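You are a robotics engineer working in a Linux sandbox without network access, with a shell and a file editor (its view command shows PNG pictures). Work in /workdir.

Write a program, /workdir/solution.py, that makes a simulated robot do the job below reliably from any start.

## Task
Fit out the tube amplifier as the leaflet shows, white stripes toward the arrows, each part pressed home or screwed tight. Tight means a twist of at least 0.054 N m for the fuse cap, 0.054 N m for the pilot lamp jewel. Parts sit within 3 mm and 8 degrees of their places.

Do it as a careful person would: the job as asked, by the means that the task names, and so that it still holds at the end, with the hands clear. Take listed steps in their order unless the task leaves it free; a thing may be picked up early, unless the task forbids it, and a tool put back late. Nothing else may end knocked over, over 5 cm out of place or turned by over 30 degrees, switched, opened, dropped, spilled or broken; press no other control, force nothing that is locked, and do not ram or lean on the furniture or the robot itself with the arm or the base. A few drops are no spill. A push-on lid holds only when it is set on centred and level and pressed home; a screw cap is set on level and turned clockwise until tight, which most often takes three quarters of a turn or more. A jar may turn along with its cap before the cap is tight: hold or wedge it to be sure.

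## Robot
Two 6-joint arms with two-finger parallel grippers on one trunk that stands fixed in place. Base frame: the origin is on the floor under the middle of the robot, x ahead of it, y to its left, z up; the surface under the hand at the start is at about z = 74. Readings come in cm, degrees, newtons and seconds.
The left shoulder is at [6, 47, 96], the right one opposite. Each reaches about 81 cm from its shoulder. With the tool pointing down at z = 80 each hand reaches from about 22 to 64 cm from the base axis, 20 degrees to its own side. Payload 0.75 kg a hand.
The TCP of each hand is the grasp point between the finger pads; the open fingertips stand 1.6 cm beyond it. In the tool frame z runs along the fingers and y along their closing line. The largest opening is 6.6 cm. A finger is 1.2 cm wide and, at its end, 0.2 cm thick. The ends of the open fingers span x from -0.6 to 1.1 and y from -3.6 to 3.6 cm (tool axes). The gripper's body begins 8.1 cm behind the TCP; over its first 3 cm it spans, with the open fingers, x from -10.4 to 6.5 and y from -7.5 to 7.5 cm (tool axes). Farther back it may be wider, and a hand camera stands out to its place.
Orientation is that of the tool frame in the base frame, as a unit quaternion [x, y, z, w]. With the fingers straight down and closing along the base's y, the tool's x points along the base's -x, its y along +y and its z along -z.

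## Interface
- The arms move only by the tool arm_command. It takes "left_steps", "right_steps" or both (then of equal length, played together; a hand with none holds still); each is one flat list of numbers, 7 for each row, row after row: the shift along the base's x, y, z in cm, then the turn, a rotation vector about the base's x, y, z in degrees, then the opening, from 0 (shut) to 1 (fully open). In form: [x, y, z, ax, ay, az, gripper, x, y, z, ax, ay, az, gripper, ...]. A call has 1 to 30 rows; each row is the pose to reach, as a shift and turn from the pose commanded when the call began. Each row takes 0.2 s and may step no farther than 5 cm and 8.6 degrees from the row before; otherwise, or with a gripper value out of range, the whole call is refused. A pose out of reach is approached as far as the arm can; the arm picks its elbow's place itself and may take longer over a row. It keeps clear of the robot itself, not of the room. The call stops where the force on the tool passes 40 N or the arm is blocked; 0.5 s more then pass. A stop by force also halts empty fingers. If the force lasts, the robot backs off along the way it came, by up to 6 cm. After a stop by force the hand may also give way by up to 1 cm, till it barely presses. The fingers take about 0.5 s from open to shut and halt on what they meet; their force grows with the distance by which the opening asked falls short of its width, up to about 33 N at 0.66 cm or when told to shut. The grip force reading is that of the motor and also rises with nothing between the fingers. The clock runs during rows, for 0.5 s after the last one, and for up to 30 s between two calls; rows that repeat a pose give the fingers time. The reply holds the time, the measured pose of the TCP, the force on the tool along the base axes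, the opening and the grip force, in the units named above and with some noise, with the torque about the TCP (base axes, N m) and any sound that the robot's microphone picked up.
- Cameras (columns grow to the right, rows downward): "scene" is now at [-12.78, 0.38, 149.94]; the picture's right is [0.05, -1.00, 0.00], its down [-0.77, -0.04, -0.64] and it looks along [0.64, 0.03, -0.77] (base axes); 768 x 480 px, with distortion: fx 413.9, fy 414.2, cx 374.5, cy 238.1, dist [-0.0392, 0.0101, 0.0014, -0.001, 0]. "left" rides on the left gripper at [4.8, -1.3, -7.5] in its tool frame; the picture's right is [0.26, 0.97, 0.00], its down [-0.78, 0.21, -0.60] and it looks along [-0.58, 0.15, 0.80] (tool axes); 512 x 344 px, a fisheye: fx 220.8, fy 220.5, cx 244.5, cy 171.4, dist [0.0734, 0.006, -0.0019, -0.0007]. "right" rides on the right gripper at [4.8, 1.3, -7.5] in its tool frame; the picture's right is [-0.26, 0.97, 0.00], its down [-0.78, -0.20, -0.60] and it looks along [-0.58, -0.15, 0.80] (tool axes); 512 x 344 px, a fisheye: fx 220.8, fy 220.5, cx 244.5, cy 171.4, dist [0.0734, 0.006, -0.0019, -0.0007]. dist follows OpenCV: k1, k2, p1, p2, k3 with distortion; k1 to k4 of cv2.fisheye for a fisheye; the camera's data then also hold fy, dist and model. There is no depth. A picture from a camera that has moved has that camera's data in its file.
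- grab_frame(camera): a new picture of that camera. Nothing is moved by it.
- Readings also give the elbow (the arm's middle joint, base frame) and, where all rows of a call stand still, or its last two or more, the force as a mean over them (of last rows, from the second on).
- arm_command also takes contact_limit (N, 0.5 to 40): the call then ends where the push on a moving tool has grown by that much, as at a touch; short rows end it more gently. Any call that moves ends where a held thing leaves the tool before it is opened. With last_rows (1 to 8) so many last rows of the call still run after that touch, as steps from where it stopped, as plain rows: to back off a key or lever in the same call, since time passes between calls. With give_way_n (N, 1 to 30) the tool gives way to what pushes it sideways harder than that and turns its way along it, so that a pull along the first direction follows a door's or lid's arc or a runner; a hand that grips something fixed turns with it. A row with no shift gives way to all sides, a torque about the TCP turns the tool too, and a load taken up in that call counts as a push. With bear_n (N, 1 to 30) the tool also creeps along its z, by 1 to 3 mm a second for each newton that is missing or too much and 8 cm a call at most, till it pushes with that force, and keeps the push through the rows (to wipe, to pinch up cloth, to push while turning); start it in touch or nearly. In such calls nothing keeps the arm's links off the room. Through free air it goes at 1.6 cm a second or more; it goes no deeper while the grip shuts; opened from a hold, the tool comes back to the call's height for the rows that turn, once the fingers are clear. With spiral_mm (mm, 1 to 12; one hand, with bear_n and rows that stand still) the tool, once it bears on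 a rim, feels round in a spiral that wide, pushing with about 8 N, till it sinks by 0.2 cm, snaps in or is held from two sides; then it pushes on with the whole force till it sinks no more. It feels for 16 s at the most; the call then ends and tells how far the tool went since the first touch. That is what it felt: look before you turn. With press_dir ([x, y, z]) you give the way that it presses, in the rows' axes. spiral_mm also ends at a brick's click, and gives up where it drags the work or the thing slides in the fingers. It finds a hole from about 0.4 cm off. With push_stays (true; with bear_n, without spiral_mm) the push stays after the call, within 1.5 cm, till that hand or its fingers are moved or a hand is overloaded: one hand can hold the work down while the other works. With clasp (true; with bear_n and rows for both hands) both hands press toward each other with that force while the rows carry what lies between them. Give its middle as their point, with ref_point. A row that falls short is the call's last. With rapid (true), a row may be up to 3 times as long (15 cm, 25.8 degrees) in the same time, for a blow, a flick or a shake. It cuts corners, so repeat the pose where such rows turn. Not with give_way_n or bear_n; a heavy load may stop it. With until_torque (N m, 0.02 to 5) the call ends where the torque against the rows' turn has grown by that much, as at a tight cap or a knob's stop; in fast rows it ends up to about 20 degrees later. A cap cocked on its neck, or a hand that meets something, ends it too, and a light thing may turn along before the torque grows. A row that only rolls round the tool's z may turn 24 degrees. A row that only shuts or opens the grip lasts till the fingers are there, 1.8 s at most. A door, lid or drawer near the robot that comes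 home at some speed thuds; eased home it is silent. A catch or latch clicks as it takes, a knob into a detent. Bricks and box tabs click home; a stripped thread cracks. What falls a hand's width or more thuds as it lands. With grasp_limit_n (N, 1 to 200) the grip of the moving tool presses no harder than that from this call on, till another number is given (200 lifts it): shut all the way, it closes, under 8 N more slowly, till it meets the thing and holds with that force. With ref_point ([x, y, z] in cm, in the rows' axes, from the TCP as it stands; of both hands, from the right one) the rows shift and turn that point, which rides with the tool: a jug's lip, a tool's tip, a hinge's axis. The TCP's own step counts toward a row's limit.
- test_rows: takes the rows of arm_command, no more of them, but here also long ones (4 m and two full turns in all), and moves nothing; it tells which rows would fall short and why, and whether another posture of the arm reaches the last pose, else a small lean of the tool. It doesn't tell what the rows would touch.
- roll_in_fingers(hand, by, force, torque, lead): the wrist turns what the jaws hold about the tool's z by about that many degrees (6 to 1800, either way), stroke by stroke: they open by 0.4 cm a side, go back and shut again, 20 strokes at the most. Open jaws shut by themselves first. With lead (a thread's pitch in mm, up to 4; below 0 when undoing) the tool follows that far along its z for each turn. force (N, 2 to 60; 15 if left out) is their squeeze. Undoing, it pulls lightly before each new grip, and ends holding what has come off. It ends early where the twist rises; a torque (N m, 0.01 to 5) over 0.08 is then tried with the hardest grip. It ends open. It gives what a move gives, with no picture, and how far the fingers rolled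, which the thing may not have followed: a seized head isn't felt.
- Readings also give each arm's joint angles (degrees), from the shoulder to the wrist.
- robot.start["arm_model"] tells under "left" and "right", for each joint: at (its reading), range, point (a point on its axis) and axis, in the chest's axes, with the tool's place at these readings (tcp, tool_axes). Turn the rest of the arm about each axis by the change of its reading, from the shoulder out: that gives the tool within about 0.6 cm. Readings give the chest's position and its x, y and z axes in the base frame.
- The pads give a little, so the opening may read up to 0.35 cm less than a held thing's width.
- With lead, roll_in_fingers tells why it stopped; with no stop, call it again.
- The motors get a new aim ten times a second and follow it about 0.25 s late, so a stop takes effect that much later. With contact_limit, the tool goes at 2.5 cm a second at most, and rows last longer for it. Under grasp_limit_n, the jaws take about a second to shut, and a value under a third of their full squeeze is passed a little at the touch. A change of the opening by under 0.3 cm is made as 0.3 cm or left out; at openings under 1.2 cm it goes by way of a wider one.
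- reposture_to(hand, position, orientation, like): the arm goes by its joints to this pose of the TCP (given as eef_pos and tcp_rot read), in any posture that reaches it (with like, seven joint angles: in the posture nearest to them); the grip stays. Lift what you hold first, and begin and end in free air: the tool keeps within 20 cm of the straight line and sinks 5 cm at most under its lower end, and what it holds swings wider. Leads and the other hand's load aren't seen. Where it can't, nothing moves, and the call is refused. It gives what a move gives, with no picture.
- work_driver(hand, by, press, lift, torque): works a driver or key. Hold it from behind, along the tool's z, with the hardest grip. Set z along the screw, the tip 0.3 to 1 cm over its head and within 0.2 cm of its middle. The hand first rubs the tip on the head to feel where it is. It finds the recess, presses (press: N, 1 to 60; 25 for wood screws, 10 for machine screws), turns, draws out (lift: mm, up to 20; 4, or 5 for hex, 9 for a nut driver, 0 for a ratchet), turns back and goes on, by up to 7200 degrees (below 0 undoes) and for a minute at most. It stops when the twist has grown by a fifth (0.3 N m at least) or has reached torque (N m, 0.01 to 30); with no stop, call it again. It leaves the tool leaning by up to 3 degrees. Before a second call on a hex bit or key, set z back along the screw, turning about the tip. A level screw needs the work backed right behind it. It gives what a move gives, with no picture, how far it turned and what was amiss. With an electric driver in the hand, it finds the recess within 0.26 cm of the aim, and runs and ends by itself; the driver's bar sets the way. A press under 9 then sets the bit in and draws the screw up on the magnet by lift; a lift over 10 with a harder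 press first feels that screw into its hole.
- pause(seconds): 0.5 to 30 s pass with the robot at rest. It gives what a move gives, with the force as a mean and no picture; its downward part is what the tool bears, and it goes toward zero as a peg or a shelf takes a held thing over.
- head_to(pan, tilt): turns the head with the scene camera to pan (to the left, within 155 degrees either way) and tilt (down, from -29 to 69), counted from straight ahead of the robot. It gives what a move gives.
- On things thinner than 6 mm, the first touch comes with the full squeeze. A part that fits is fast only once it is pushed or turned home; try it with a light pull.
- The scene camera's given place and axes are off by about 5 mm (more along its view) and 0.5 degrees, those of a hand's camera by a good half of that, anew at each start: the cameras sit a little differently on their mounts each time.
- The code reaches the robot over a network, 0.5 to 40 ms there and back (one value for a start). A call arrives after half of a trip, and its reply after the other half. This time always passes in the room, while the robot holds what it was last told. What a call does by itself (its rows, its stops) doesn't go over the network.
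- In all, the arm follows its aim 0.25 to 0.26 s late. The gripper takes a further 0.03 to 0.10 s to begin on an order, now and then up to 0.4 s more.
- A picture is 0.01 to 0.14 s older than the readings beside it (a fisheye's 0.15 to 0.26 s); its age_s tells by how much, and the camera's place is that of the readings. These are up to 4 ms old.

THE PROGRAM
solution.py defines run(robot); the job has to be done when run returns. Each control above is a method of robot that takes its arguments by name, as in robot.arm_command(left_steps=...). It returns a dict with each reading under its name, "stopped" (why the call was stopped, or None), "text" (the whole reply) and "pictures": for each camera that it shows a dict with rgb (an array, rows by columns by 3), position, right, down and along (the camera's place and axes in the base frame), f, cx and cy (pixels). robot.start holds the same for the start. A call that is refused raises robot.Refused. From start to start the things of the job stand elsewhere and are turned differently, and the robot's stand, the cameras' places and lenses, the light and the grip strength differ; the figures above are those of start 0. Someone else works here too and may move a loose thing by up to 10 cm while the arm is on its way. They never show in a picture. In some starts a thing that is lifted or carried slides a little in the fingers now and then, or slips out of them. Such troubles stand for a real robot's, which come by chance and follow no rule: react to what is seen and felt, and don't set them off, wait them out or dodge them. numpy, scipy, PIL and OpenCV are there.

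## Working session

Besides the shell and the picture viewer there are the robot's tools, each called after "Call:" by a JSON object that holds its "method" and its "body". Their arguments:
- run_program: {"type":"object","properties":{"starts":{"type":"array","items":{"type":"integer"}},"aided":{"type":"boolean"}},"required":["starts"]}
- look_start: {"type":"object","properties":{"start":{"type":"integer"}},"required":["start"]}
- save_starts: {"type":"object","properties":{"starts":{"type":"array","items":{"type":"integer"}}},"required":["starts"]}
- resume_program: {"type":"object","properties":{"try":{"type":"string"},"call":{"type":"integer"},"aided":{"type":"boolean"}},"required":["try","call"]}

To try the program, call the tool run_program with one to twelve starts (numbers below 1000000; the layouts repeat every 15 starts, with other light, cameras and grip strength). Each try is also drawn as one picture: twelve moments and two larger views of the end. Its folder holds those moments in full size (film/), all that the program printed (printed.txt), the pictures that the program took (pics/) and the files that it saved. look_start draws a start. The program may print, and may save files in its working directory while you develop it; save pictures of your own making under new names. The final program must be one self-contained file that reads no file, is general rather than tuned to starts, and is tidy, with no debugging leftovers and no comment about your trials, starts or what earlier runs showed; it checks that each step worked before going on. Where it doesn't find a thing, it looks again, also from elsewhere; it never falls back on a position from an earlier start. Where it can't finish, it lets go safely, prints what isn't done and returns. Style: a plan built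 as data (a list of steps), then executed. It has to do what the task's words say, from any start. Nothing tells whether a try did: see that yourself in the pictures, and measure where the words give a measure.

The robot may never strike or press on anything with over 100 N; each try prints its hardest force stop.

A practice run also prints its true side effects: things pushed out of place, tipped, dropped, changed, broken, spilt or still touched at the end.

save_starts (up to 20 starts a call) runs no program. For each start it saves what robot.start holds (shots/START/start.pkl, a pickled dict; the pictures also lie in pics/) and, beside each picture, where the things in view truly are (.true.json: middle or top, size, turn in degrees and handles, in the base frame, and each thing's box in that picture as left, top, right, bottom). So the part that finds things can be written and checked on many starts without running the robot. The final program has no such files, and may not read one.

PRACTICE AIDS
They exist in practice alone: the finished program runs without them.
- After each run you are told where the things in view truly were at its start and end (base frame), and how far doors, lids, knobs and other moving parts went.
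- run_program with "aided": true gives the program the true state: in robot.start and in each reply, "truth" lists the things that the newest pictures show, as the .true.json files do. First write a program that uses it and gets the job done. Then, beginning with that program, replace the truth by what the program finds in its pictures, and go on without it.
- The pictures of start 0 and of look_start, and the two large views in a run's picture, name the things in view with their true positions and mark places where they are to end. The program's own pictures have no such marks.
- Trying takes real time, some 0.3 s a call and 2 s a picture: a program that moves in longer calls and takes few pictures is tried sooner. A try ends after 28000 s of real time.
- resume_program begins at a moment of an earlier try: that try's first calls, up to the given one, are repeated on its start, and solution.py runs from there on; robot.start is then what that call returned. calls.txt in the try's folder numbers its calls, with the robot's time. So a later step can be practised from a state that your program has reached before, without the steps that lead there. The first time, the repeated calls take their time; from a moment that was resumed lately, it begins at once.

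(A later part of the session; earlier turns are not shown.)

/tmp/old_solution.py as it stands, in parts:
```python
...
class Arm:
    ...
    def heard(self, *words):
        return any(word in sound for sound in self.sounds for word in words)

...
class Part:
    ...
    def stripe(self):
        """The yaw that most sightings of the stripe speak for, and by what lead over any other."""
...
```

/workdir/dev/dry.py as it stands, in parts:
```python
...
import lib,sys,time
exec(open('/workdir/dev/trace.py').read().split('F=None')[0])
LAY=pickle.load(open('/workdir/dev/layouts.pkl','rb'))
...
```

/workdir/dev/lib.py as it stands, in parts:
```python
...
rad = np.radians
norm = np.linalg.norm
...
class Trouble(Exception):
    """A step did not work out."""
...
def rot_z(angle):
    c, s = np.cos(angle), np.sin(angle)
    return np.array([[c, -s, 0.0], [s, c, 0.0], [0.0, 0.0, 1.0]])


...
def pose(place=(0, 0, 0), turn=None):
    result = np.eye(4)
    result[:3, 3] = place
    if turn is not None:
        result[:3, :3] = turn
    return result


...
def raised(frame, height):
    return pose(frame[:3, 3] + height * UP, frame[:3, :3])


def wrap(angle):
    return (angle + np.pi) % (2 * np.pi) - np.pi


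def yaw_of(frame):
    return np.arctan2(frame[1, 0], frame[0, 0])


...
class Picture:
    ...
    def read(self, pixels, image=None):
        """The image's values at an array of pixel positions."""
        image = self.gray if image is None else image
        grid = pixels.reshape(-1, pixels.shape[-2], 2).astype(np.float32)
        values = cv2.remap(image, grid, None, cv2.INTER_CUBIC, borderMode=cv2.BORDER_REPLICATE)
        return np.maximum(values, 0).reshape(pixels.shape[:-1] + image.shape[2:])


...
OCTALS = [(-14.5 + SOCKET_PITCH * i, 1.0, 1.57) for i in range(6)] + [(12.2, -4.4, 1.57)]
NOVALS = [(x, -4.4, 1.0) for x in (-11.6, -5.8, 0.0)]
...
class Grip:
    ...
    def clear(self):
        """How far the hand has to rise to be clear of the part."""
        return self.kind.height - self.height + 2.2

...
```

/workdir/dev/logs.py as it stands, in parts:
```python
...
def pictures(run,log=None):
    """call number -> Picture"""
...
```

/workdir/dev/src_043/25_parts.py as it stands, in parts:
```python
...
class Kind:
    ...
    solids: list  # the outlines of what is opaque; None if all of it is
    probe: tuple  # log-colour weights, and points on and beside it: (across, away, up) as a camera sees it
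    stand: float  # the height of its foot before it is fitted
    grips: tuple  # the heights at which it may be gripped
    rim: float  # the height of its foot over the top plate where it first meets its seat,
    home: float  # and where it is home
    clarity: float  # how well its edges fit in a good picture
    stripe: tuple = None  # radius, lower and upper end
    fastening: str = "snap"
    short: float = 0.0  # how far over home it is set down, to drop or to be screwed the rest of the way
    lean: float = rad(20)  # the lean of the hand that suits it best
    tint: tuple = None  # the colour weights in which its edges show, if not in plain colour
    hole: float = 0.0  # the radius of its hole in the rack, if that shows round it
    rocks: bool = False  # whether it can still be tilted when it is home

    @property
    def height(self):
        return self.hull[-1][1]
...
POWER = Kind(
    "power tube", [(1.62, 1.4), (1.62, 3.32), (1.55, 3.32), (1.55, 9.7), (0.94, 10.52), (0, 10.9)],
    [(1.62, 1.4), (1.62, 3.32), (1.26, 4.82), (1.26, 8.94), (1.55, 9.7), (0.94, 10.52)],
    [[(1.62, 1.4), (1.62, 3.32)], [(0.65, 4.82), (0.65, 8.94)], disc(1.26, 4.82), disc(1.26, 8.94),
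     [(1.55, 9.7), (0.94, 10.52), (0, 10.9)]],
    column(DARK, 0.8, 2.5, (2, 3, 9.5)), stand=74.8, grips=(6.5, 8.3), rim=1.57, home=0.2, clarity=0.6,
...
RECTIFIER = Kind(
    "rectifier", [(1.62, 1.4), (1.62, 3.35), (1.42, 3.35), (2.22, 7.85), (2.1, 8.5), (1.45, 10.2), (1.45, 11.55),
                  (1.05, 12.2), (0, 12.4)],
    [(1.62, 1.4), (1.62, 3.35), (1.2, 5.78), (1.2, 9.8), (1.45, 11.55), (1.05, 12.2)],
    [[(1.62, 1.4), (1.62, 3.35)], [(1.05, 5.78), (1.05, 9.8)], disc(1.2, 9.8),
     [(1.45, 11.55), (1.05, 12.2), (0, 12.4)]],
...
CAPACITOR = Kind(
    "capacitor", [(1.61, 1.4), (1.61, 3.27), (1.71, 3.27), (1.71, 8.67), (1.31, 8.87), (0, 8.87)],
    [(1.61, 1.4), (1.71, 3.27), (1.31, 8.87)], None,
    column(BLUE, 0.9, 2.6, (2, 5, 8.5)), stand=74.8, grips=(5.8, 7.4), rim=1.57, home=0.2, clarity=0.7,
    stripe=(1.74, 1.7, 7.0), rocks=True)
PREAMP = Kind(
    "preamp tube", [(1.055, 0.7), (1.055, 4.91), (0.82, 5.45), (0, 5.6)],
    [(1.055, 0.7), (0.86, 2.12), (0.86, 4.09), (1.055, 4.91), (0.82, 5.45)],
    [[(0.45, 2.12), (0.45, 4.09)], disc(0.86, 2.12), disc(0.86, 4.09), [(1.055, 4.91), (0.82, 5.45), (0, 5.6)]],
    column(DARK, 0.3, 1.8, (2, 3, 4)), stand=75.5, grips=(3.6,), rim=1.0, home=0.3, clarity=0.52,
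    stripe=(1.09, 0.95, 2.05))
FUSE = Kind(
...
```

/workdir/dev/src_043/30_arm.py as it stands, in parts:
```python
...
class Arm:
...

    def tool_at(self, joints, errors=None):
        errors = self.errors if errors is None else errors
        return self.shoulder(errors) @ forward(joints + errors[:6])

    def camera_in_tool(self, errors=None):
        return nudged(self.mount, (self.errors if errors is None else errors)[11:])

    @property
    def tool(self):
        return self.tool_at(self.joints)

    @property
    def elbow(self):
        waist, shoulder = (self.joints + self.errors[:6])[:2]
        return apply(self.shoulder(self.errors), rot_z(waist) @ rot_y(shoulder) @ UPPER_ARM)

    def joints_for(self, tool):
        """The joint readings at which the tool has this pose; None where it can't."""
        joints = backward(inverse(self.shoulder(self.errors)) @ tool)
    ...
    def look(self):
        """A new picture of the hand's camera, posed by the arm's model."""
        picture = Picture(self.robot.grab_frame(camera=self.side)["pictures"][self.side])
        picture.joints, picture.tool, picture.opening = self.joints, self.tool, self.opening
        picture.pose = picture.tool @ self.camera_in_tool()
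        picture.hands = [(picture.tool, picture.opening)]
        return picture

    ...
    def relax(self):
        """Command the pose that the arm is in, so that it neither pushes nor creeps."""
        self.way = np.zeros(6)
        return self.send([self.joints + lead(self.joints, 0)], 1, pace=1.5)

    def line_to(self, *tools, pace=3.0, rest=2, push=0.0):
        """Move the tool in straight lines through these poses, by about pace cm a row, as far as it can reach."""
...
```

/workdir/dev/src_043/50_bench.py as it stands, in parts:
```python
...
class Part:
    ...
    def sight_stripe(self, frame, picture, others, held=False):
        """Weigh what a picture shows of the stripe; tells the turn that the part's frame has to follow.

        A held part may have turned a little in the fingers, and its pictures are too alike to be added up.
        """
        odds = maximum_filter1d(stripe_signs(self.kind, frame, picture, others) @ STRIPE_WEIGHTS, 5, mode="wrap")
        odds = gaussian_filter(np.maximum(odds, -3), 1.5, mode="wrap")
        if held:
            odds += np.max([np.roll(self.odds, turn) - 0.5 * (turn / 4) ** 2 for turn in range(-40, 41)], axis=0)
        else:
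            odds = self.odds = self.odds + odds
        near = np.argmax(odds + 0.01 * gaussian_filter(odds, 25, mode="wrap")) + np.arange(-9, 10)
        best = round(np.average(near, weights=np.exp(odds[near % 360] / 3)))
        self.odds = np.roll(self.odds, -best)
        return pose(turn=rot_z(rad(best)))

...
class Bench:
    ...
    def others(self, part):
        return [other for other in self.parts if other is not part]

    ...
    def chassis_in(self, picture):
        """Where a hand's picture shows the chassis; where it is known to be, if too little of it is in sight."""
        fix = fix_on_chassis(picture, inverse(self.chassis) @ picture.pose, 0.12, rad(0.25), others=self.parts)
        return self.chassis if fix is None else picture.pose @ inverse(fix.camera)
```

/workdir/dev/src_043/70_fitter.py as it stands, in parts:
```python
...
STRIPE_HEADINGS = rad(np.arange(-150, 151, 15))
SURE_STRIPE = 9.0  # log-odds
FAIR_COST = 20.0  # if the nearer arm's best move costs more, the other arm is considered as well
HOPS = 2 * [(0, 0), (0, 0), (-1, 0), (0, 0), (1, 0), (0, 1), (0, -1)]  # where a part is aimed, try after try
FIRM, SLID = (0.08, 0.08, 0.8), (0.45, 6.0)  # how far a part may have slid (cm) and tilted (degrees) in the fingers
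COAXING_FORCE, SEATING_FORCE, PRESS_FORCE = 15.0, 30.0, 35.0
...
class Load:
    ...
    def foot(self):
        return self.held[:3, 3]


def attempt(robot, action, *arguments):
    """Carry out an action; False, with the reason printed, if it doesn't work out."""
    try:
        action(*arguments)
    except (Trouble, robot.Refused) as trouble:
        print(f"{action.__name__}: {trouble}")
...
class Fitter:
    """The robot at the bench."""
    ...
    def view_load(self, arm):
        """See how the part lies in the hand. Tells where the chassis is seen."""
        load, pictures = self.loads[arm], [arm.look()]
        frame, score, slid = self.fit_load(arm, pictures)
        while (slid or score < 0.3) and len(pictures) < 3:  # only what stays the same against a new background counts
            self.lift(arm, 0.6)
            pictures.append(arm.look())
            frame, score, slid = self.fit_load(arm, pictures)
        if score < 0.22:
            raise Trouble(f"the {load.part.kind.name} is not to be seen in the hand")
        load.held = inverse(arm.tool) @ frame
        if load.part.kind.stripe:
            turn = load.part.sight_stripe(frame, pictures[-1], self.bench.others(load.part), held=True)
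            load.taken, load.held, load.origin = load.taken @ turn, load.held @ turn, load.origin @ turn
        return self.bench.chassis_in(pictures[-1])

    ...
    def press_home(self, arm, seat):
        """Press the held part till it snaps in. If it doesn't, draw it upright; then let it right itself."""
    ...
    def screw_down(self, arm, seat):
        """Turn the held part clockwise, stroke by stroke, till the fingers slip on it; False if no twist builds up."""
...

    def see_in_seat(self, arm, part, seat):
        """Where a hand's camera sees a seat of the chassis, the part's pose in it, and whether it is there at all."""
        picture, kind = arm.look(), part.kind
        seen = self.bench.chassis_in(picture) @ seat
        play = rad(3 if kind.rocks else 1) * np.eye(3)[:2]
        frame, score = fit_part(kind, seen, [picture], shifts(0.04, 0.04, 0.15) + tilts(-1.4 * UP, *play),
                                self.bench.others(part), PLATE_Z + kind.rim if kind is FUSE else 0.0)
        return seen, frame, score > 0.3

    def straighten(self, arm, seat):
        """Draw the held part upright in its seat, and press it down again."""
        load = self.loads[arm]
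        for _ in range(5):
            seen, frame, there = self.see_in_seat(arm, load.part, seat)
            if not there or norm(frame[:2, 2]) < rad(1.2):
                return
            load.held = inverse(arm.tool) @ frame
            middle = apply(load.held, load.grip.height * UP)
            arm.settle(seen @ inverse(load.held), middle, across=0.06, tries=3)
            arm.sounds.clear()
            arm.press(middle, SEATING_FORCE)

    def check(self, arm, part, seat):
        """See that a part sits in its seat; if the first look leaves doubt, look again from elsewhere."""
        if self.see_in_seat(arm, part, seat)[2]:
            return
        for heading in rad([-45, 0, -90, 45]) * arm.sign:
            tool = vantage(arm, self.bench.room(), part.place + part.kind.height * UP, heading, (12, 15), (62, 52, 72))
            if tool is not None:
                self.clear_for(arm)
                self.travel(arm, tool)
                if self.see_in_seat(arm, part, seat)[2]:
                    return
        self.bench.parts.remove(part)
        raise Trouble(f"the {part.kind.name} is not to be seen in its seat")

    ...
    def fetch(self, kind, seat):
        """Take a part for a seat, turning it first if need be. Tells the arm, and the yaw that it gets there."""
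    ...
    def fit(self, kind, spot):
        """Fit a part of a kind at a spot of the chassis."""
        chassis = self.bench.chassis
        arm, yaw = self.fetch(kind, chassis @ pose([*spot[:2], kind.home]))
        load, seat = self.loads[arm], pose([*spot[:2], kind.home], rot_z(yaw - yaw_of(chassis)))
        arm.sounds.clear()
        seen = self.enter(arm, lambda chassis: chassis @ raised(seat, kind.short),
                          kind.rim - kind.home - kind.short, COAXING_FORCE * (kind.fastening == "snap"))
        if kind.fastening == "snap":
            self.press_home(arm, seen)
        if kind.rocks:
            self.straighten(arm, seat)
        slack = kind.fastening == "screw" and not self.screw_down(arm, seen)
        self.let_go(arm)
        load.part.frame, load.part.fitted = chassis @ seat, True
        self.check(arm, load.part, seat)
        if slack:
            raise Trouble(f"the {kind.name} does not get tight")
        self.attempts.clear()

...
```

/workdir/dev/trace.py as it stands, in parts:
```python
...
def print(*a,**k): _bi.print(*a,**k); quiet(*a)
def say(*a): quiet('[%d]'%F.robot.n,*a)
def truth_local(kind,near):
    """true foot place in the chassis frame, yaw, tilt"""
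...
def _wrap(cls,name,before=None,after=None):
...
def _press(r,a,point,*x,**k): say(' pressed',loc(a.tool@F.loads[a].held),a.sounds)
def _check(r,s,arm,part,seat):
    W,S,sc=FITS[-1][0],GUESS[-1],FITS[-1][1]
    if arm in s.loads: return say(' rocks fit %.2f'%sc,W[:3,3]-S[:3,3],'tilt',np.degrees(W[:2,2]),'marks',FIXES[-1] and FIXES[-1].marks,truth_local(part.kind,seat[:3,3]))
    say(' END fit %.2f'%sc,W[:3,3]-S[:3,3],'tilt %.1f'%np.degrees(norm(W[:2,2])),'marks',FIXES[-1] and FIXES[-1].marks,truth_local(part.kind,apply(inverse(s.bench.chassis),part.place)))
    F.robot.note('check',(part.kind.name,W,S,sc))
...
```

```bash
cd /workdir && python3 - <<'EOF'
def sub(p,*pairs):
    s=open(p).read()
    for a,b in pairs:
        assert s.count(a)==1,(p,a,s.count(a)); s=s.replace(a,b)
    open(p,'w').write(s)
sub('src/25_parts.py',
('''    fastening: str = "snap"
''','''    spin: float = 5.0  # by about how many degrees it may turn in the fingers as they shut
    fastening: str = "snap"
'''),
('stripe=(1.09, 0.95, 2.05))','stripe=(1.09, 0.95, 2.05), spin=20.0)'))
sub('src/50_bench.py',
('''            odds += np.max([np.roll(self.odds, turn) - 0.5 * (turn / 4) ** 2 for turn in range(-40, 41)], axis=0)
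''','''            odds += np.max([np.roll(self.odds, turn) - min(0.5 * (turn / self.kind.spin) ** 2, 8.5)
                            for turn in range(-40, 41)], axis=0)
'''),
("A held part may have turned a little in the fingers,","A held part may have turned in the fingers,"))
sub('src/30_arm.py',
('''    @property
    def heard_snap(self):
        return any(word in sound for sound in self.sounds for word in ("snap", "click"))
''','''    def heard(self, *words):
        return any(word in sound for sound in self.sounds for word in words)

    @property
    def heard_snap(self):
        return self.heard("snap", "click")
'''))
sub('src/70_fitter.py',
('''SURE_STRIPE = 9.0  # log-odds
''','''SURE_STRIPE = 9.0  # log-odds
ASKEW = rad(6.5)  # a part whose stripe misses its arrow by more is set in anew
'''),
('''        return self.held[:3, 3]

''','''        return self.held[:3, 3]

    def follow_stripe(self, frame, picture, others):
        """Turn what is known of the part, which has about this pose, to where a picture shows its stripe."""
        turn = self.part.sight_stripe(frame, picture, others, held=True)
        self.taken, self.held, self.origin = self.taken @ turn, self.held @ turn, self.origin @ turn

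'''),
('''            turn = load.part.sight_stripe(frame, pictures[-1], self.bench.others(load.part), held=True)
            load.taken, load.held, load.origin = load.taken @ turn, load.held @ turn, load.origin @ turn
''','''            load.follow_stripe(frame, pictures[-1], self.bench.others(load.part))
'''),
('''    def see_in_seat(self, arm, part, seat):
        """Where a hand's camera sees a seat of the chassis, the part's pose in it, and whether it is there at all."""
        picture, kind = arm.look(), part.kind
        seen = self.bench.chassis_in(picture) @ seat
''','''    def see_in_seat(self, picture, part, seat):
        """Where a hand's picture shows a seat of the chassis, the part's pose in it, and whether it is there at all."""
        seen, kind = self.bench.chassis_in(picture) @ seat, part.kind
'''),
('self.see_in_seat(arm, load.part, seat)','self.see_in_seat(arm.look(), load.part, seat)'),
('''        if self.see_in_seat(arm, part, seat)[2]:
            return
        for''','''        if self.see_in_seat(arm.look(), part, seat)[2]:
            return
        for'''),
('''                if self.see_in_seat(arm, part, seat)[2]:''','''                if self.see_in_seat(arm.look(), part, seat)[2]:'''),
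('''    def check(self, arm, part, seat):''','''    def sits_askew(self, arm, seat):
        """Whether the stripe of the part that is held in its seat is seen to miss its arrow."""
        load, picture = self.loads[arm], arm.look()
        seen, frame, _ = self.see_in_seat(picture, load.part, seat)
        frame = frame @ pose(turn=rot_z(yaw_of(arm.tool @ load.held) - yaw_of(frame)))
        load.follow_stripe(frame, picture, self.bench.others(load.part))
        return abs(wrap(yaw_of(arm.tool @ load.held) - yaw_of(seen))) > ASKEW

    @staticmethod
    def pull_out(arm):
        """Draw the held part out of its seat; False if it holds fast."""
        arm.sounds.clear()
        arm.line_to(raised(arm.tool, 3.0), pace=0.3)
        arm.relax()
        return arm.heard("pop")

    def fasten(self, arm, seat):
        """Bring the held part home in a seat of the chassis; tells what is left amiss with it, if anything."""
        kind = self.loads[arm].part.kind
        for last_time in (False, False, True):
            arm.sounds.clear()
            seen = self.enter(arm, lambda chassis: chassis @ raised(seat, kind.short),
                              kind.rim - kind.home - kind.short, COAXING_FORCE * (kind.fastening == "snap"))
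            if kind.fastening == "screw":
                return None if self.screw_down(arm, seen) else "does not get tight"
            if kind.fastening == "snap":
                self.press_home(arm, seen)
            if kind.rocks:
                self.straighten(arm, seat)
            if not (kind.stripe and self.sits_askew(arm, seat)):
                return None
            if last_time or not self.pull_out(arm):
                return "sits with its stripe askew"

    def check(self, arm, part, seat):'''),
('''        chassis = self.bench.chassis
        arm, yaw = self.fetch(kind, chassis @ pose([*spot[:2], kind.home]))
''','''        chassis, home = self.bench.chassis, self.bench.chassis @ pose([*spot[:2], kind.home])
        if any(part.fitted and part.kind is kind and norm(part.place - home[:3, 3]) < 1 for part in self.bench.parts):
            raise Trouble(f"a {kind.name} sits badly in this seat already")
        arm, yaw = self.fetch(kind, home)
'''),
('''        arm.sounds.clear()
        seen = self.enter(arm, lambda chassis: chassis @ raised(seat, kind.short),
                          kind.rim - kind.home - kind.short, COAXING_FORCE * (kind.fastening == "snap"))
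        if kind.fastening == "snap":
            self.press_home(arm, seen)
        if kind.rocks:
            self.straighten(arm, seat)
        slack = kind.fastening == "screw" and not self.screw_down(arm, seen)
''','''        flaw = self.fasten(arm, seat)
'''),
('''        if slack:
            raise Trouble(f"the {kind.name} does not get tight")
''','''        if flaw:
            raise Trouble(f"the {kind.name} {flaw}")
'''))
sub('dev/trace.py',
('''def _check(r,s,arm,part,seat):''','''def _check(r,s,pic,part,seat):'''),
('''    if arm in s.loads: return say(' rocks fit''','''    if s.loads: return say(' rocks fit'''))
EOF
cat >> dev/trace.py <<'EOF'
def _askew(r,s,arm,seat):
    l=s.loads[arm]; t=' ASKEW? %s %.1f %s'%(r,np.degrees(wrap(yaw_of(arm.tool@l.held)-yaw_of(s.bench.chassis))),truth_local(l.part.kind,seat[:3,3])); say(t)
    if r: print(l.part.kind.name,t)
_wrap(Fitter,'sits_askew',None,_askew)
_po=Fitter.pull_out
def _pull(arm):
    z=arm.tool[2,3]; r=_po(arm); print(' pull',r,'rose %.1f'%(arm.tool[2,3]-z),arm.sounds); return r
Fitter.pull_out=staticmethod(_pull)
EOF
cat > dev/e51.py <<'EOF'

PLAN=[[(POWER, OCTALS[3])],[(RECTIFIER, OCTALS[4]), (CAPACITOR, OCTALS[5])],[(PREAMP, NOVALS[2]), (PREAMP, NOVALS[1]), (PREAMP, NOVALS[0])]]
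_enter=Fitter.enter; _done=set()
def enter(s,arm,hole,depth,push=0.0):
    p=s.loads[arm].part
    if push and id(p) not in _done and (p.kind is not PREAMP or not any(q.fitted and q.kind is PREAMP for q in s.bench.parts)):
        _done.add(id(p)); t=pose(turn=rot_z(rad(14 if p.kind is PREAMP else 10)*(1 if len(_done)%2 else -1)))
        _enter(s,arm,lambda c:hole(c)@t,depth,push); return hole(s.bench.chassis)@t
    return _enter(s,arm,hole,depth,push)
Fitter.enter=enter
EOF
./build.sh dev/trace.py dev/go_on.py dev/e51.py; awk 'length>120' src/*.py; grep -n "Kind(" -A4 src/25_parts.py | grep -c fastening
```

```text
3
```

Call:
{"method": "run_program", "body": {"starts": [147,145,150,152,143,149], "aided": true}}

```text
start 147: the program ran to its end; ended at 530 s after 347 calls; force stops 0; side effects: none; picture: runs/057_start147/film.png
truly, at the start (base frame, cm): amplifier chassis middle [46.8, -1.3, 80.1], turned -96.0 degrees; power tube middle [58.4, 40.6, 80.2], turned -69.0 degrees; power tube middle [58.5, 34.2, 80.2], turned -124.0 degrees; power tube middle [58.7, 27.8, 80.2], turned -89.0 degrees; power tube middle [52.4, 40.5, 80.2], turned -34.0 degrees; rectifier tube middle [65.6, -33.4, 81.0], turned -123.0 degrees; plug-in capacitor middle [66.6, -26.6, 79.2], turned -68.0 degrees; plug-in capacitor middle [64.7, -39.5, 79.2], turned -148.0 degrees; preamp tube middle [52.5, 34.1, 78.3], turned -109.0 degrees; tube shield middle [37.1, 23.4, 77.1], turned -67.0 degrees; control knob middle [52.1, -26.2, 75.0], turned -105.0 degrees; preamp tube middle [52.7, 27.7, 78.3], turned -49.0 degrees; tube shield middle [28.6, 21.1, 77.1], turned -91.0 degrees; control knob middle [38.8, -24.2, 75.0], turned -74.0 degrees; preamp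 tube middle [47.1, 27.5, 78.3], turned -79.0 degrees; tube shield middle [53.1, 21.2, 77.1], turned -73.0 degrees
truly, at the end (base frame, cm): amplifier chassis middle [46.8, -1.3, 80.1], turned -96.0 degrees; power tube middle [58.4, 40.6, 80.2], turned -69.0 degrees; power tube middle [47.3, -4.3, 85.3], turned -97.0 degrees; power tube middle [58.7, 27.8, 80.2], turned -89.0 degrees; power tube middle [52.4, 40.5, 80.2], turned -34.0 degrees; rectifier tube middle [46.7, -10.0, 86.0], turned -96.0 degrees; plug-in capacitor middle [66.6, -26.6, 79.2], turned -68.0 degrees; plug-in capacitor middle [46.1, -15.8, 84.3], turned -89.0 degrees; preamp tube middle [42.9, 5.0, 82.7], turned -94.0 degrees; tube shield middle [37.1, 23.4, 77.1], turned -67.0 degrees; control knob middle [52.1, -26.2, 75.0], turned -105.0 degrees; preamp tube middle [42.3, -0.8, 82.7], turned -98.0 degrees; tube shield middle [28.6, 21.1, 77.1], turned -91.0 degrees; control knob middle [38.8, -24.2, 75.0], turned -74.0 degrees; preamp tube middle [43.5, 10.7, 82.7], turned -95.0 degrees; tube shield middle [53.1, 21.2, 77.1], turned -73.0 degrees
power tube  ASKEW? True 8.8 TRUE d [-0.07 -0.2   0.  ] yaw 9 tilt 0
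 pull True rose 2.9 ['pop']
rectifier  ASKEW? True -11.5 TRUE d [-0.04 -0.19  0.  ] yaw -11 tilt 0
 pull True rose 3.0 ['pop']
preamp tube  ASKEW? True -18.1 TRUE d [-0.03 -0.13  0.  ] yaw -17 tilt 0
 pull True rose 3.1 ['pop']
All parts are fitted.
real time 553, cpu 42, calls 347

start 145: the program ran to its end; ended at 664 s after 433 calls; force stops 0; side effects: none; picture: runs/057_start145/film.png
truly, at the start (base frame, cm): amplifier chassis middle [58.1, -2.6, 80.1], turned -84.0 degrees; power tube middle [65.5, 39.3, 80.2], turned -63.0 degrees; power tube middle [66.3, 32.9, 80.2], turned -118.0 degrees; power tube middle [67.1, 26.5, 80.2], turned -83.0 degrees; power tube middle [59.6, 38.5, 80.2], turned -28.0 degrees; rectifier tube middle [63.2, -36.2, 81.0], turned -109.0 degrees; plug-in capacitor middle [62.4, -29.4, 79.2], turned -54.0 degrees; plug-in capacitor middle [63.9, -42.3, 79.2], turned -134.0 degrees; preamp tube middle [60.3, 32.2, 78.3], turned -103.0 degrees; tube shield middle [37.4, 23.9, 77.1], turned -57.0 degrees; control knob middle [32.8, -21.5, 75.0], turned -73.0 degrees; preamp tube middle [61.1, 25.8, 78.3], turned -43.0 degrees; tube shield middle [43.0, 19.9, 77.1], turned -73.0 degrees; control knob middle [46.7, -34.9, 75.0], turned -111.0 degrees; preamp tube middle [55.5, 25.1, 78.3], turned -73.0 degrees; tube shield middle [45.8, 28.5, 77.1], turned -88.0 degrees
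truly, at the end (base frame, cm): amplifier chassis middle [58.1, -2.6, 80.1], turned -84.0 degrees; power tube middle [65.5, 39.3, 80.2], turned -63.0 degrees; power tube middle [66.3, 32.9, 80.2], turned -118.0 degrees; power tube middle [59.1, -5.4, 85.3], turned -84.0 degrees; power tube middle [59.7, 38.6, 80.2], turned -28.0 degrees; rectifier tube middle [59.7, -11.2, 86.0], turned -85.0 degrees; plug-in capacitor middle [62.4, -29.4, 79.2], turned -54.0 degrees; plug-in capacitor middle [60.1, -16.9, 84.4], turned -95.0 degrees; preamp tube middle [52.3, 8.5, 82.7], turned -87.0 degrees; tube shield middle [37.4, 23.9, 77.1], turned -57.0 degrees; control knob middle [32.8, -21.5, 75.0], turned -73.0 degrees; preamp tube middle [53.5, -3.1, 82.7], turned -78.0 degrees; tube shield middle [43.0, 19.9, 77.1], turned -73.0 degrees; control knob middle [46.7, -34.9, 75.0], turned -111.0 degrees; preamp tube middle [52.9, 2.7, 82.7], turned -85.0 degrees; tube shield middle [45.8, 28.5, 77.1], turned -88.0 degrees
fit: the left arm can't reach there
power tube  ASKEW? True -9.0 TRUE d [-0.01 -0.3   0.  ] yaw -9 tilt 0
 pull True rose 2.6 ['pop']
rectifier  ASKEW? True 9.8 TRUE d [ 0.03 -0.21  0.  ] yaw 9 tilt 0
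 pull True rose 3.2 ['pop']
capacitor  ASKEW? True -9.2 TRUE d [ 0.05 -0.32  0.  ] yaw -9 tilt 0
 pull False rose 0.7 []
fit: the capacitor sits with its stripe askew
fit: a capacitor sits badly in this seat already
fit: a capacitor sits badly in this seat already
fit: a capacitor sits badly in this seat already
fit: a capacitor sits badly in this seat already
preamp tube  ASKEW? True 13.2 TRUE d [ 0.02 -0.23  0.  ] yaw 14 tilt 1
 pull True rose 2.4 ['pop']
Not done: the capacitor at 14.5, 1.0 cm from the middle of the chassis.
real time 656, cpu 49, calls 433

start 150: the program ran to its end; ended at 529 s after 345 calls; force stops 0; side effects: none; picture: runs/057_start150/film.png
truly, at the start (base frame, cm): amplifier chassis middle [47.4, 8.9, 80.1], turned -89.0 degrees; power tube middle [66.8, 47.5, 80.2], turned -79.0 degrees; power tube middle [65.8, 41.1, 80.2], turned -134.0 degrees; power tube middle [64.9, 34.8, 80.2], turned -99.0 degrees; power tube middle [60.8, 48.4, 80.2], turned -44.0 degrees; rectifier tube middle [69.7, -23.5, 81.0], turned -111.0 degrees; plug-in capacitor middle [69.3, -16.7, 79.2], turned -56.0 degrees; plug-in capacitor middle [70.1, -29.7, 79.2], turned -136.0 degrees; preamp tube middle [59.9, 42.0, 78.3], turned -119.0 degrees; tube shield middle [28.8, 26.9, 77.1], turned -113.0 degrees; control knob middle [34.4, -13.6, 75.0], turned -103.0 degrees; preamp tube middle [58.9, 35.7, 78.3], turned -59.0 degrees; tube shield middle [46.5, 42.5, 77.1], turned -65.0 degrees; control knob middle [53.8, -27.0, 75.0], turned -65.0 degrees; preamp tube middle [53.4, 36.5, 78.3], turned -89.0 degrees; tube shield middle [42.9, 31.2, 77.1], turned -113.0 degrees
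truly, at the end (base frame, cm): amplifier chassis middle [47.4, 8.9, 80.1], turned -89.0 degrees; power tube middle [66.8, 47.5, 80.2], turned -78.0 degrees; power tube middle [65.9, 41.1, 80.2], turned -134.0 degrees; power tube middle [64.9, 34.8, 80.2], turned -99.0 degrees; power tube middle [48.3, 6.0, 85.3], turned -88.0 degrees; rectifier tube middle [48.4, 0.2, 86.0], turned -89.0 degrees; plug-in capacitor middle [69.3, -16.7, 79.2], turned -56.0 degrees; plug-in capacitor middle [48.3, -5.6, 84.3], turned -81.0 degrees; preamp tube middle [42.7, 20.5, 82.7], turned -89.0 degrees; tube shield middle [28.8, 26.9, 77.1], turned -113.0 degrees; control knob middle [34.4, -13.6, 75.0], turned -103.0 degrees; preamp tube middle [42.8, 8.9, 82.7], turned -88.0 degrees; tube shield middle [46.5, 42.5, 77.1], turned -65.0 degrees; control knob middle [53.8, -27.0, 75.0], turned -65.0 degrees; preamp tube middle [42.7, 14.7, 82.7], turned -90.0 degrees; tube shield middle [42.9, 31.2, 77.1], turned -113.0 degrees
power tube  ASKEW? True 9.2 TRUE d [-0.08 -0.15  0.  ] yaw 10 tilt 0
 pull True rose 3.0 ['pop']
rectifier  ASKEW? True -10.8 TRUE d [-0.08 -0.15  0.  ] yaw -11 tilt 0
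 pull True rose 2.9 ['pop']
capacitor  ASKEW? True 12.4 TRUE d [-0.08 -0.15  0.  ] yaw 11 tilt 2
 pull False rose 0.2 []
fit: the capacitor sits with its stripe askew
fit: a capacitor sits badly in this seat already
fit: a capacitor sits badly in this seat already
fit: a capacitor sits badly in this seat already
fit: a capacitor sits badly in this seat already
preamp tube  ASKEW? True -11.8 TRUE d [-0.08 -0.2   0.  ] yaw -12 tilt 0
 pull True rose 3.1 ['pop']
Not done: the capacitor at 14.5, 1.0 cm from the middle of the chassis.
real time 539, cpu 43, calls 345

start 152: the program ran to its end; ended at 581 s after 390 calls; force stops 0; side effects: none; picture: runs/057_start152/film.png
truly, at the start (base frame, cm): amplifier chassis middle [55.7, 9.6, 80.1], turned -84.0 degrees; power tube middle [65.2, 48.9, 80.2], turned -90.0 degrees; power tube middle [63.0, 42.9, 80.2], turned -145.0 degrees; power tube middle [60.8, 36.9, 80.2], turned -110.0 degrees; power tube middle [59.6, 51.0, 80.2], turned -55.0 degrees; rectifier tube middle [67.1, -25.9, 81.0], turned -124.0 degrees; plug-in capacitor middle [68.2, -19.2, 79.2], turned -69.0 degrees; plug-in capacitor middle [66.1, -32.0, 79.2], turned -149.0 degrees; preamp tube middle [57.4, 45.0, 78.3], turned -130.0 degrees; tube shield middle [31.3, 26.9, 77.1], turned -88.0 degrees; control knob middle [29.6, -8.5, 75.0], turned -93.0 degrees; preamp tube middle [55.2, 38.9, 78.3], turned -70.0 degrees; tube shield middle [37.3, 33.5, 77.1], turned -96.0 degrees; control knob middle [28.8, -15.3, 75.0], turned -65.0 degrees; preamp tube middle [49.9, 40.9, 78.3], turned -100.0 degrees; tube shield middle [32.2, 44.4, 77.1], turned -59.0 degrees
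truly, at the end (base frame, cm): amplifier chassis middle [55.7, 9.6, 80.1], turned -84.0 degrees; power tube middle [56.8, 6.8, 85.3], turned -83.0 degrees; power tube middle [63.0, 42.9, 80.2], turned -145.0 degrees; power tube middle [60.8, 36.9, 80.2], turned -110.0 degrees; power tube middle [59.5, 51.0, 80.2], turned -55.0 degrees; rectifier tube middle [57.4, 1.0, 86.0], turned -82.0 degrees; plug-in capacitor middle [68.2, -19.2, 79.2], turned -69.0 degrees; plug-in capacitor middle [57.9, -4.8, 84.3], turned -77.0 degrees; preamp tube middle [50.5, 14.9, 82.7], turned -83.0 degrees; tube shield middle [31.3, 26.9, 77.1], turned -88.0 degrees; control knob middle [29.6, -8.5, 75.0], turned -93.0 degrees; preamp tube middle [51.1, 9.1, 82.7], turned -84.0 degrees; tube shield middle [37.3, 33.5, 77.1], turned -96.0 degrees; control knob middle [28.8, -15.3, 75.0], turned -65.0 degrees; preamp tube middle [49.9, 20.7, 82.7], turned -82.0 degrees; tube shield middle [32.2, 44.4, 77.1], turned -59.0 degrees
power tube  ASKEW? True 10.4 TRUE d [-0.  -0.2  0. ] yaw 10 tilt 0
 pull True rose 2.9 ['pop']
rectifier  ASKEW? True -8.9 TRUE d [ 0.03 -0.21  0.  ] yaw -7 tilt 0
 pull True rose 3.1 ['pop']
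preamp tube  ASKEW? True -12.6 TRUE d [ 0.02 -0.23  0.  ] yaw -12 tilt 0
 pull True rose 3.0 ['pop']
All parts are fitted.
real time 592, cpu 38, calls 390

start 143: the program ran to its end; ended at 598 s after 397 calls; force stops 0; side effects: none; picture: runs/057_start143/film.png
truly, at the start (base frame, cm): amplifier chassis middle [48.9, 0.3, 80.1], turned -88.0 degrees; power tube middle [70.0, 39.1, 80.2], turned -77.0 degrees; power tube middle [69.1, 32.8, 80.2], turned -132.0 degrees; power tube middle [68.3, 26.5, 80.2], turned -97.0 degrees; power tube middle [64.0, 39.9, 80.2], turned -42.0 degrees; rectifier tube middle [62.0, -31.6, 81.0], turned -88.0 degrees; plug-in capacitor middle [58.9, -25.6, 79.2], turned -33.0 degrees; plug-in capacitor middle [64.7, -37.2, 79.2], turned -113.0 degrees; preamp tube middle [63.2, 33.6, 78.3], turned -117.0 degrees; tube shield middle [43.3, 22.1, 77.1], turned -66.0 degrees; control knob middle [38.0, -23.3, 75.0], turned -96.0 degrees; preamp tube middle [62.4, 27.2, 78.3], turned -57.0 degrees; tube shield middle [40.4, 27.5, 77.1], turned -88.0 degrees; control knob middle [43.6, -22.8, 75.0], turned -122.0 degrees; preamp tube middle [56.8, 28.0, 78.3], turned -87.0 degrees; tube shield middle [31.9, 30.4, 77.1], turned -95.0 degrees
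truly, at the end (base frame, cm): amplifier chassis middle [48.9, 0.3, 80.1], turned -88.0 degrees; power tube middle [49.8, -2.6, 85.3], turned -89.0 degrees; power tube middle [69.1, 32.8, 80.2], turned -132.0 degrees; power tube middle [68.3, 26.5, 80.2], turned -97.0 degrees; power tube middle [64.0, 39.9, 80.2], turned -42.0 degrees; rectifier tube middle [50.0, -8.4, 86.0], turned -88.0 degrees; plug-in capacitor middle [58.9, -25.6, 79.2], turned -33.0 degrees; plug-in capacitor middle [50.1, -14.2, 84.3], turned -89.0 degrees; preamp tube middle [43.9, 11.7, 82.7], turned -89.0 degrees; tube shield middle [43.3, 22.1, 77.1], turned -66.0 degrees; control knob middle [38.0, -23.3, 75.0], turned -96.0 degrees; preamp tube middle [44.3, 0.1, 82.7], turned -90.0 degrees; tube shield middle [40.4, 27.5, 77.1], turned -88.0 degrees; control knob middle [43.6, -22.8, 75.0], turned -122.0 degrees; preamp tube middle [44.1, 5.9, 82.7], turned -87.0 degrees; tube shield middle [31.9, 30.4, 77.1], turned -95.0 degrees
power tube  ASKEW? True 10.0 TRUE d [ 0.03 -0.2   0.  ] yaw 10 tilt 0
 pull True rose 2.9 ['pop']
rectifier  ASKEW? True -9.7 TRUE d [ 0.03 -0.2   0.  ] yaw -10 tilt 0
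 pull True rose 3.0 ['pop']
capacitor  ASKEW? True 7.5 TRUE d [ 0.03 -0.31  0.  ] yaw 9 tilt 0
 pull True rose 3.0 ['pop']
preamp tube  ASKEW? True -12.6 TRUE d [ 0.04 -0.2   0.  ] yaw -13 tilt 0
 pull True rose 3.0 ['pop']
All parts are fitted.
real time 623, cpu 40, calls 397

start 149: the program ran to its end; ended at 225 s after 141 calls; force stops 1, the hardest at 44 N; side effects: none; picture: runs/057_start149/film.png
truly, at the start (base frame, cm): amplifier chassis middle [55.9, -2.4, 80.1], turned -86.0 degrees; power tube middle [69.0, 37.8, 80.2], turned -92.0 degrees; power tube middle [66.5, 31.8, 80.2], turned -147.0 degrees; power tube middle [64.1, 25.9, 80.2], turned -112.0 degrees; power tube middle [63.4, 40.0, 80.2], turned -57.0 degrees; rectifier tube middle [65.0, -36.1, 81.0], turned -109.0 degrees; plug-in capacitor middle [64.2, -29.4, 79.2], turned -54.0 degrees; plug-in capacitor middle [65.6, -42.3, 79.2], turned -134.0 degrees; preamp tube middle [61.0, 34.1, 78.3], turned -132.0 degrees; tube shield middle [32.1, 17.9, 77.1], turned -63.0 degrees; control knob middle [35.0, -13.4, 75.0], turned -63.0 degrees; preamp tube middle [58.6, 28.2, 78.3], turned -72.0 degrees; tube shield middle [35.4, 24.5, 77.1], turned -62.0 degrees; control knob middle [33.0, -26.6, 75.0], turned -55.0 degrees; preamp tube middle [53.4, 30.3, 78.3], turned -102.0 degrees; tube shield middle [41.3, 29.8, 77.1], turned -65.0 degrees
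truly, at the end (base frame, cm): amplifier chassis middle [55.9, -2.4, 80.1], turned -86.0 degrees; glass fuse middle [58.9, -33.4, 76.0], turned -84.0 degrees; power tube middle [69.0, 37.8, 80.2], turned -92.0 degrees; power tube middle [66.5, 31.8, 80.2], turned -147.0 degrees; power tube middle [64.1, 25.9, 80.2], turned -112.0 degrees; power tube middle [56.9, -5.2, 85.3], turned -73.0 degrees; rectifier tube middle [65.0, -36.1, 81.0], turned -109.0 degrees; plug-in capacitor middle [64.2, -29.4, 79.2], turned -54.0 degrees; plug-in capacitor middle [65.6, -42.3, 79.2], turned -134.0 degrees; preamp tube middle [61.0, 34.1, 78.3], turned -132.0 degrees; tube shield middle [32.1, 17.9, 77.1], turned -63.0 degrees; control knob middle [35.0, -13.4, 75.0], turned -63.0 degrees; preamp tube middle [58.6, 28.2, 78.3], turned -72.0 degrees; tube shield middle [35.4, 24.5, 77.1], turned -62.0 degrees; control knob middle [33.0, -26.6, 75.0], turned -55.0 degrees; preamp tube middle [53.4, 30.3, 78.3], turned -102.0 degrees
power tube  ASKEW? True 9.9 TRUE d [-0.03 -0.1   0.  ] yaw 13 tilt 0
 pull False rose 0.0 []
fit: the power tube sits with its stripe askew
recover: there is no free way for the left arm
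recover: there is no free way for the left arm
fit: there is no free way for the left arm
recover: there is no free way for the left arm
recover: there is no free way for the left arm
fit: there is no free way for the left arm
recover: there is no free way for the left arm
recover: there is no free way for the left arm
park: there is no free way for the left arm
Not done: the power tube at 2.9, 1.0 cm from the middle of the chassis.
Not done: the rectifier at 8.7, 1.0 cm from the middle of the chassis.
Not done: the capacitor at 14.5, 1.0 cm from the middle of the chassis.
Not done: the preamp tube at 0.0, -4.4 cm from the middle of the chassis.
Not done: the preamp tube at -5.8, -4.4 cm from the middle of the chassis.
Not done: the preamp tube at -11.6, -4.4 cm from the middle of the chassis.
real time 259, cpu 35, calls 141
```

```bash
cd /workdir && wc -l src/* && cat build.sh
```

```text
  169 src/10_base.py
  163 src/20_chassis.py
  347 src/25_parts.py
  290 src/30_arm.py
   88 src/40_room.py
  167 src/50_bench.py
  192 src/60_planning.py
  538 src/70_fitter.py
   41 src/80_plan.py
 1995 total
#!/bin/bash
# usage: build.sh [experiment.py]  -> dev build ; build.sh final -> final
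cd /workdir
if [ "$1" = final ]; then cat src/*.py > solution.py; else cat src/*.py "$@" dev/harness.py > solution.py; fi
cat src/*.py > dev/lib.py
python3 -c "import ast;ast.parse(open('solution.py').read())"
```

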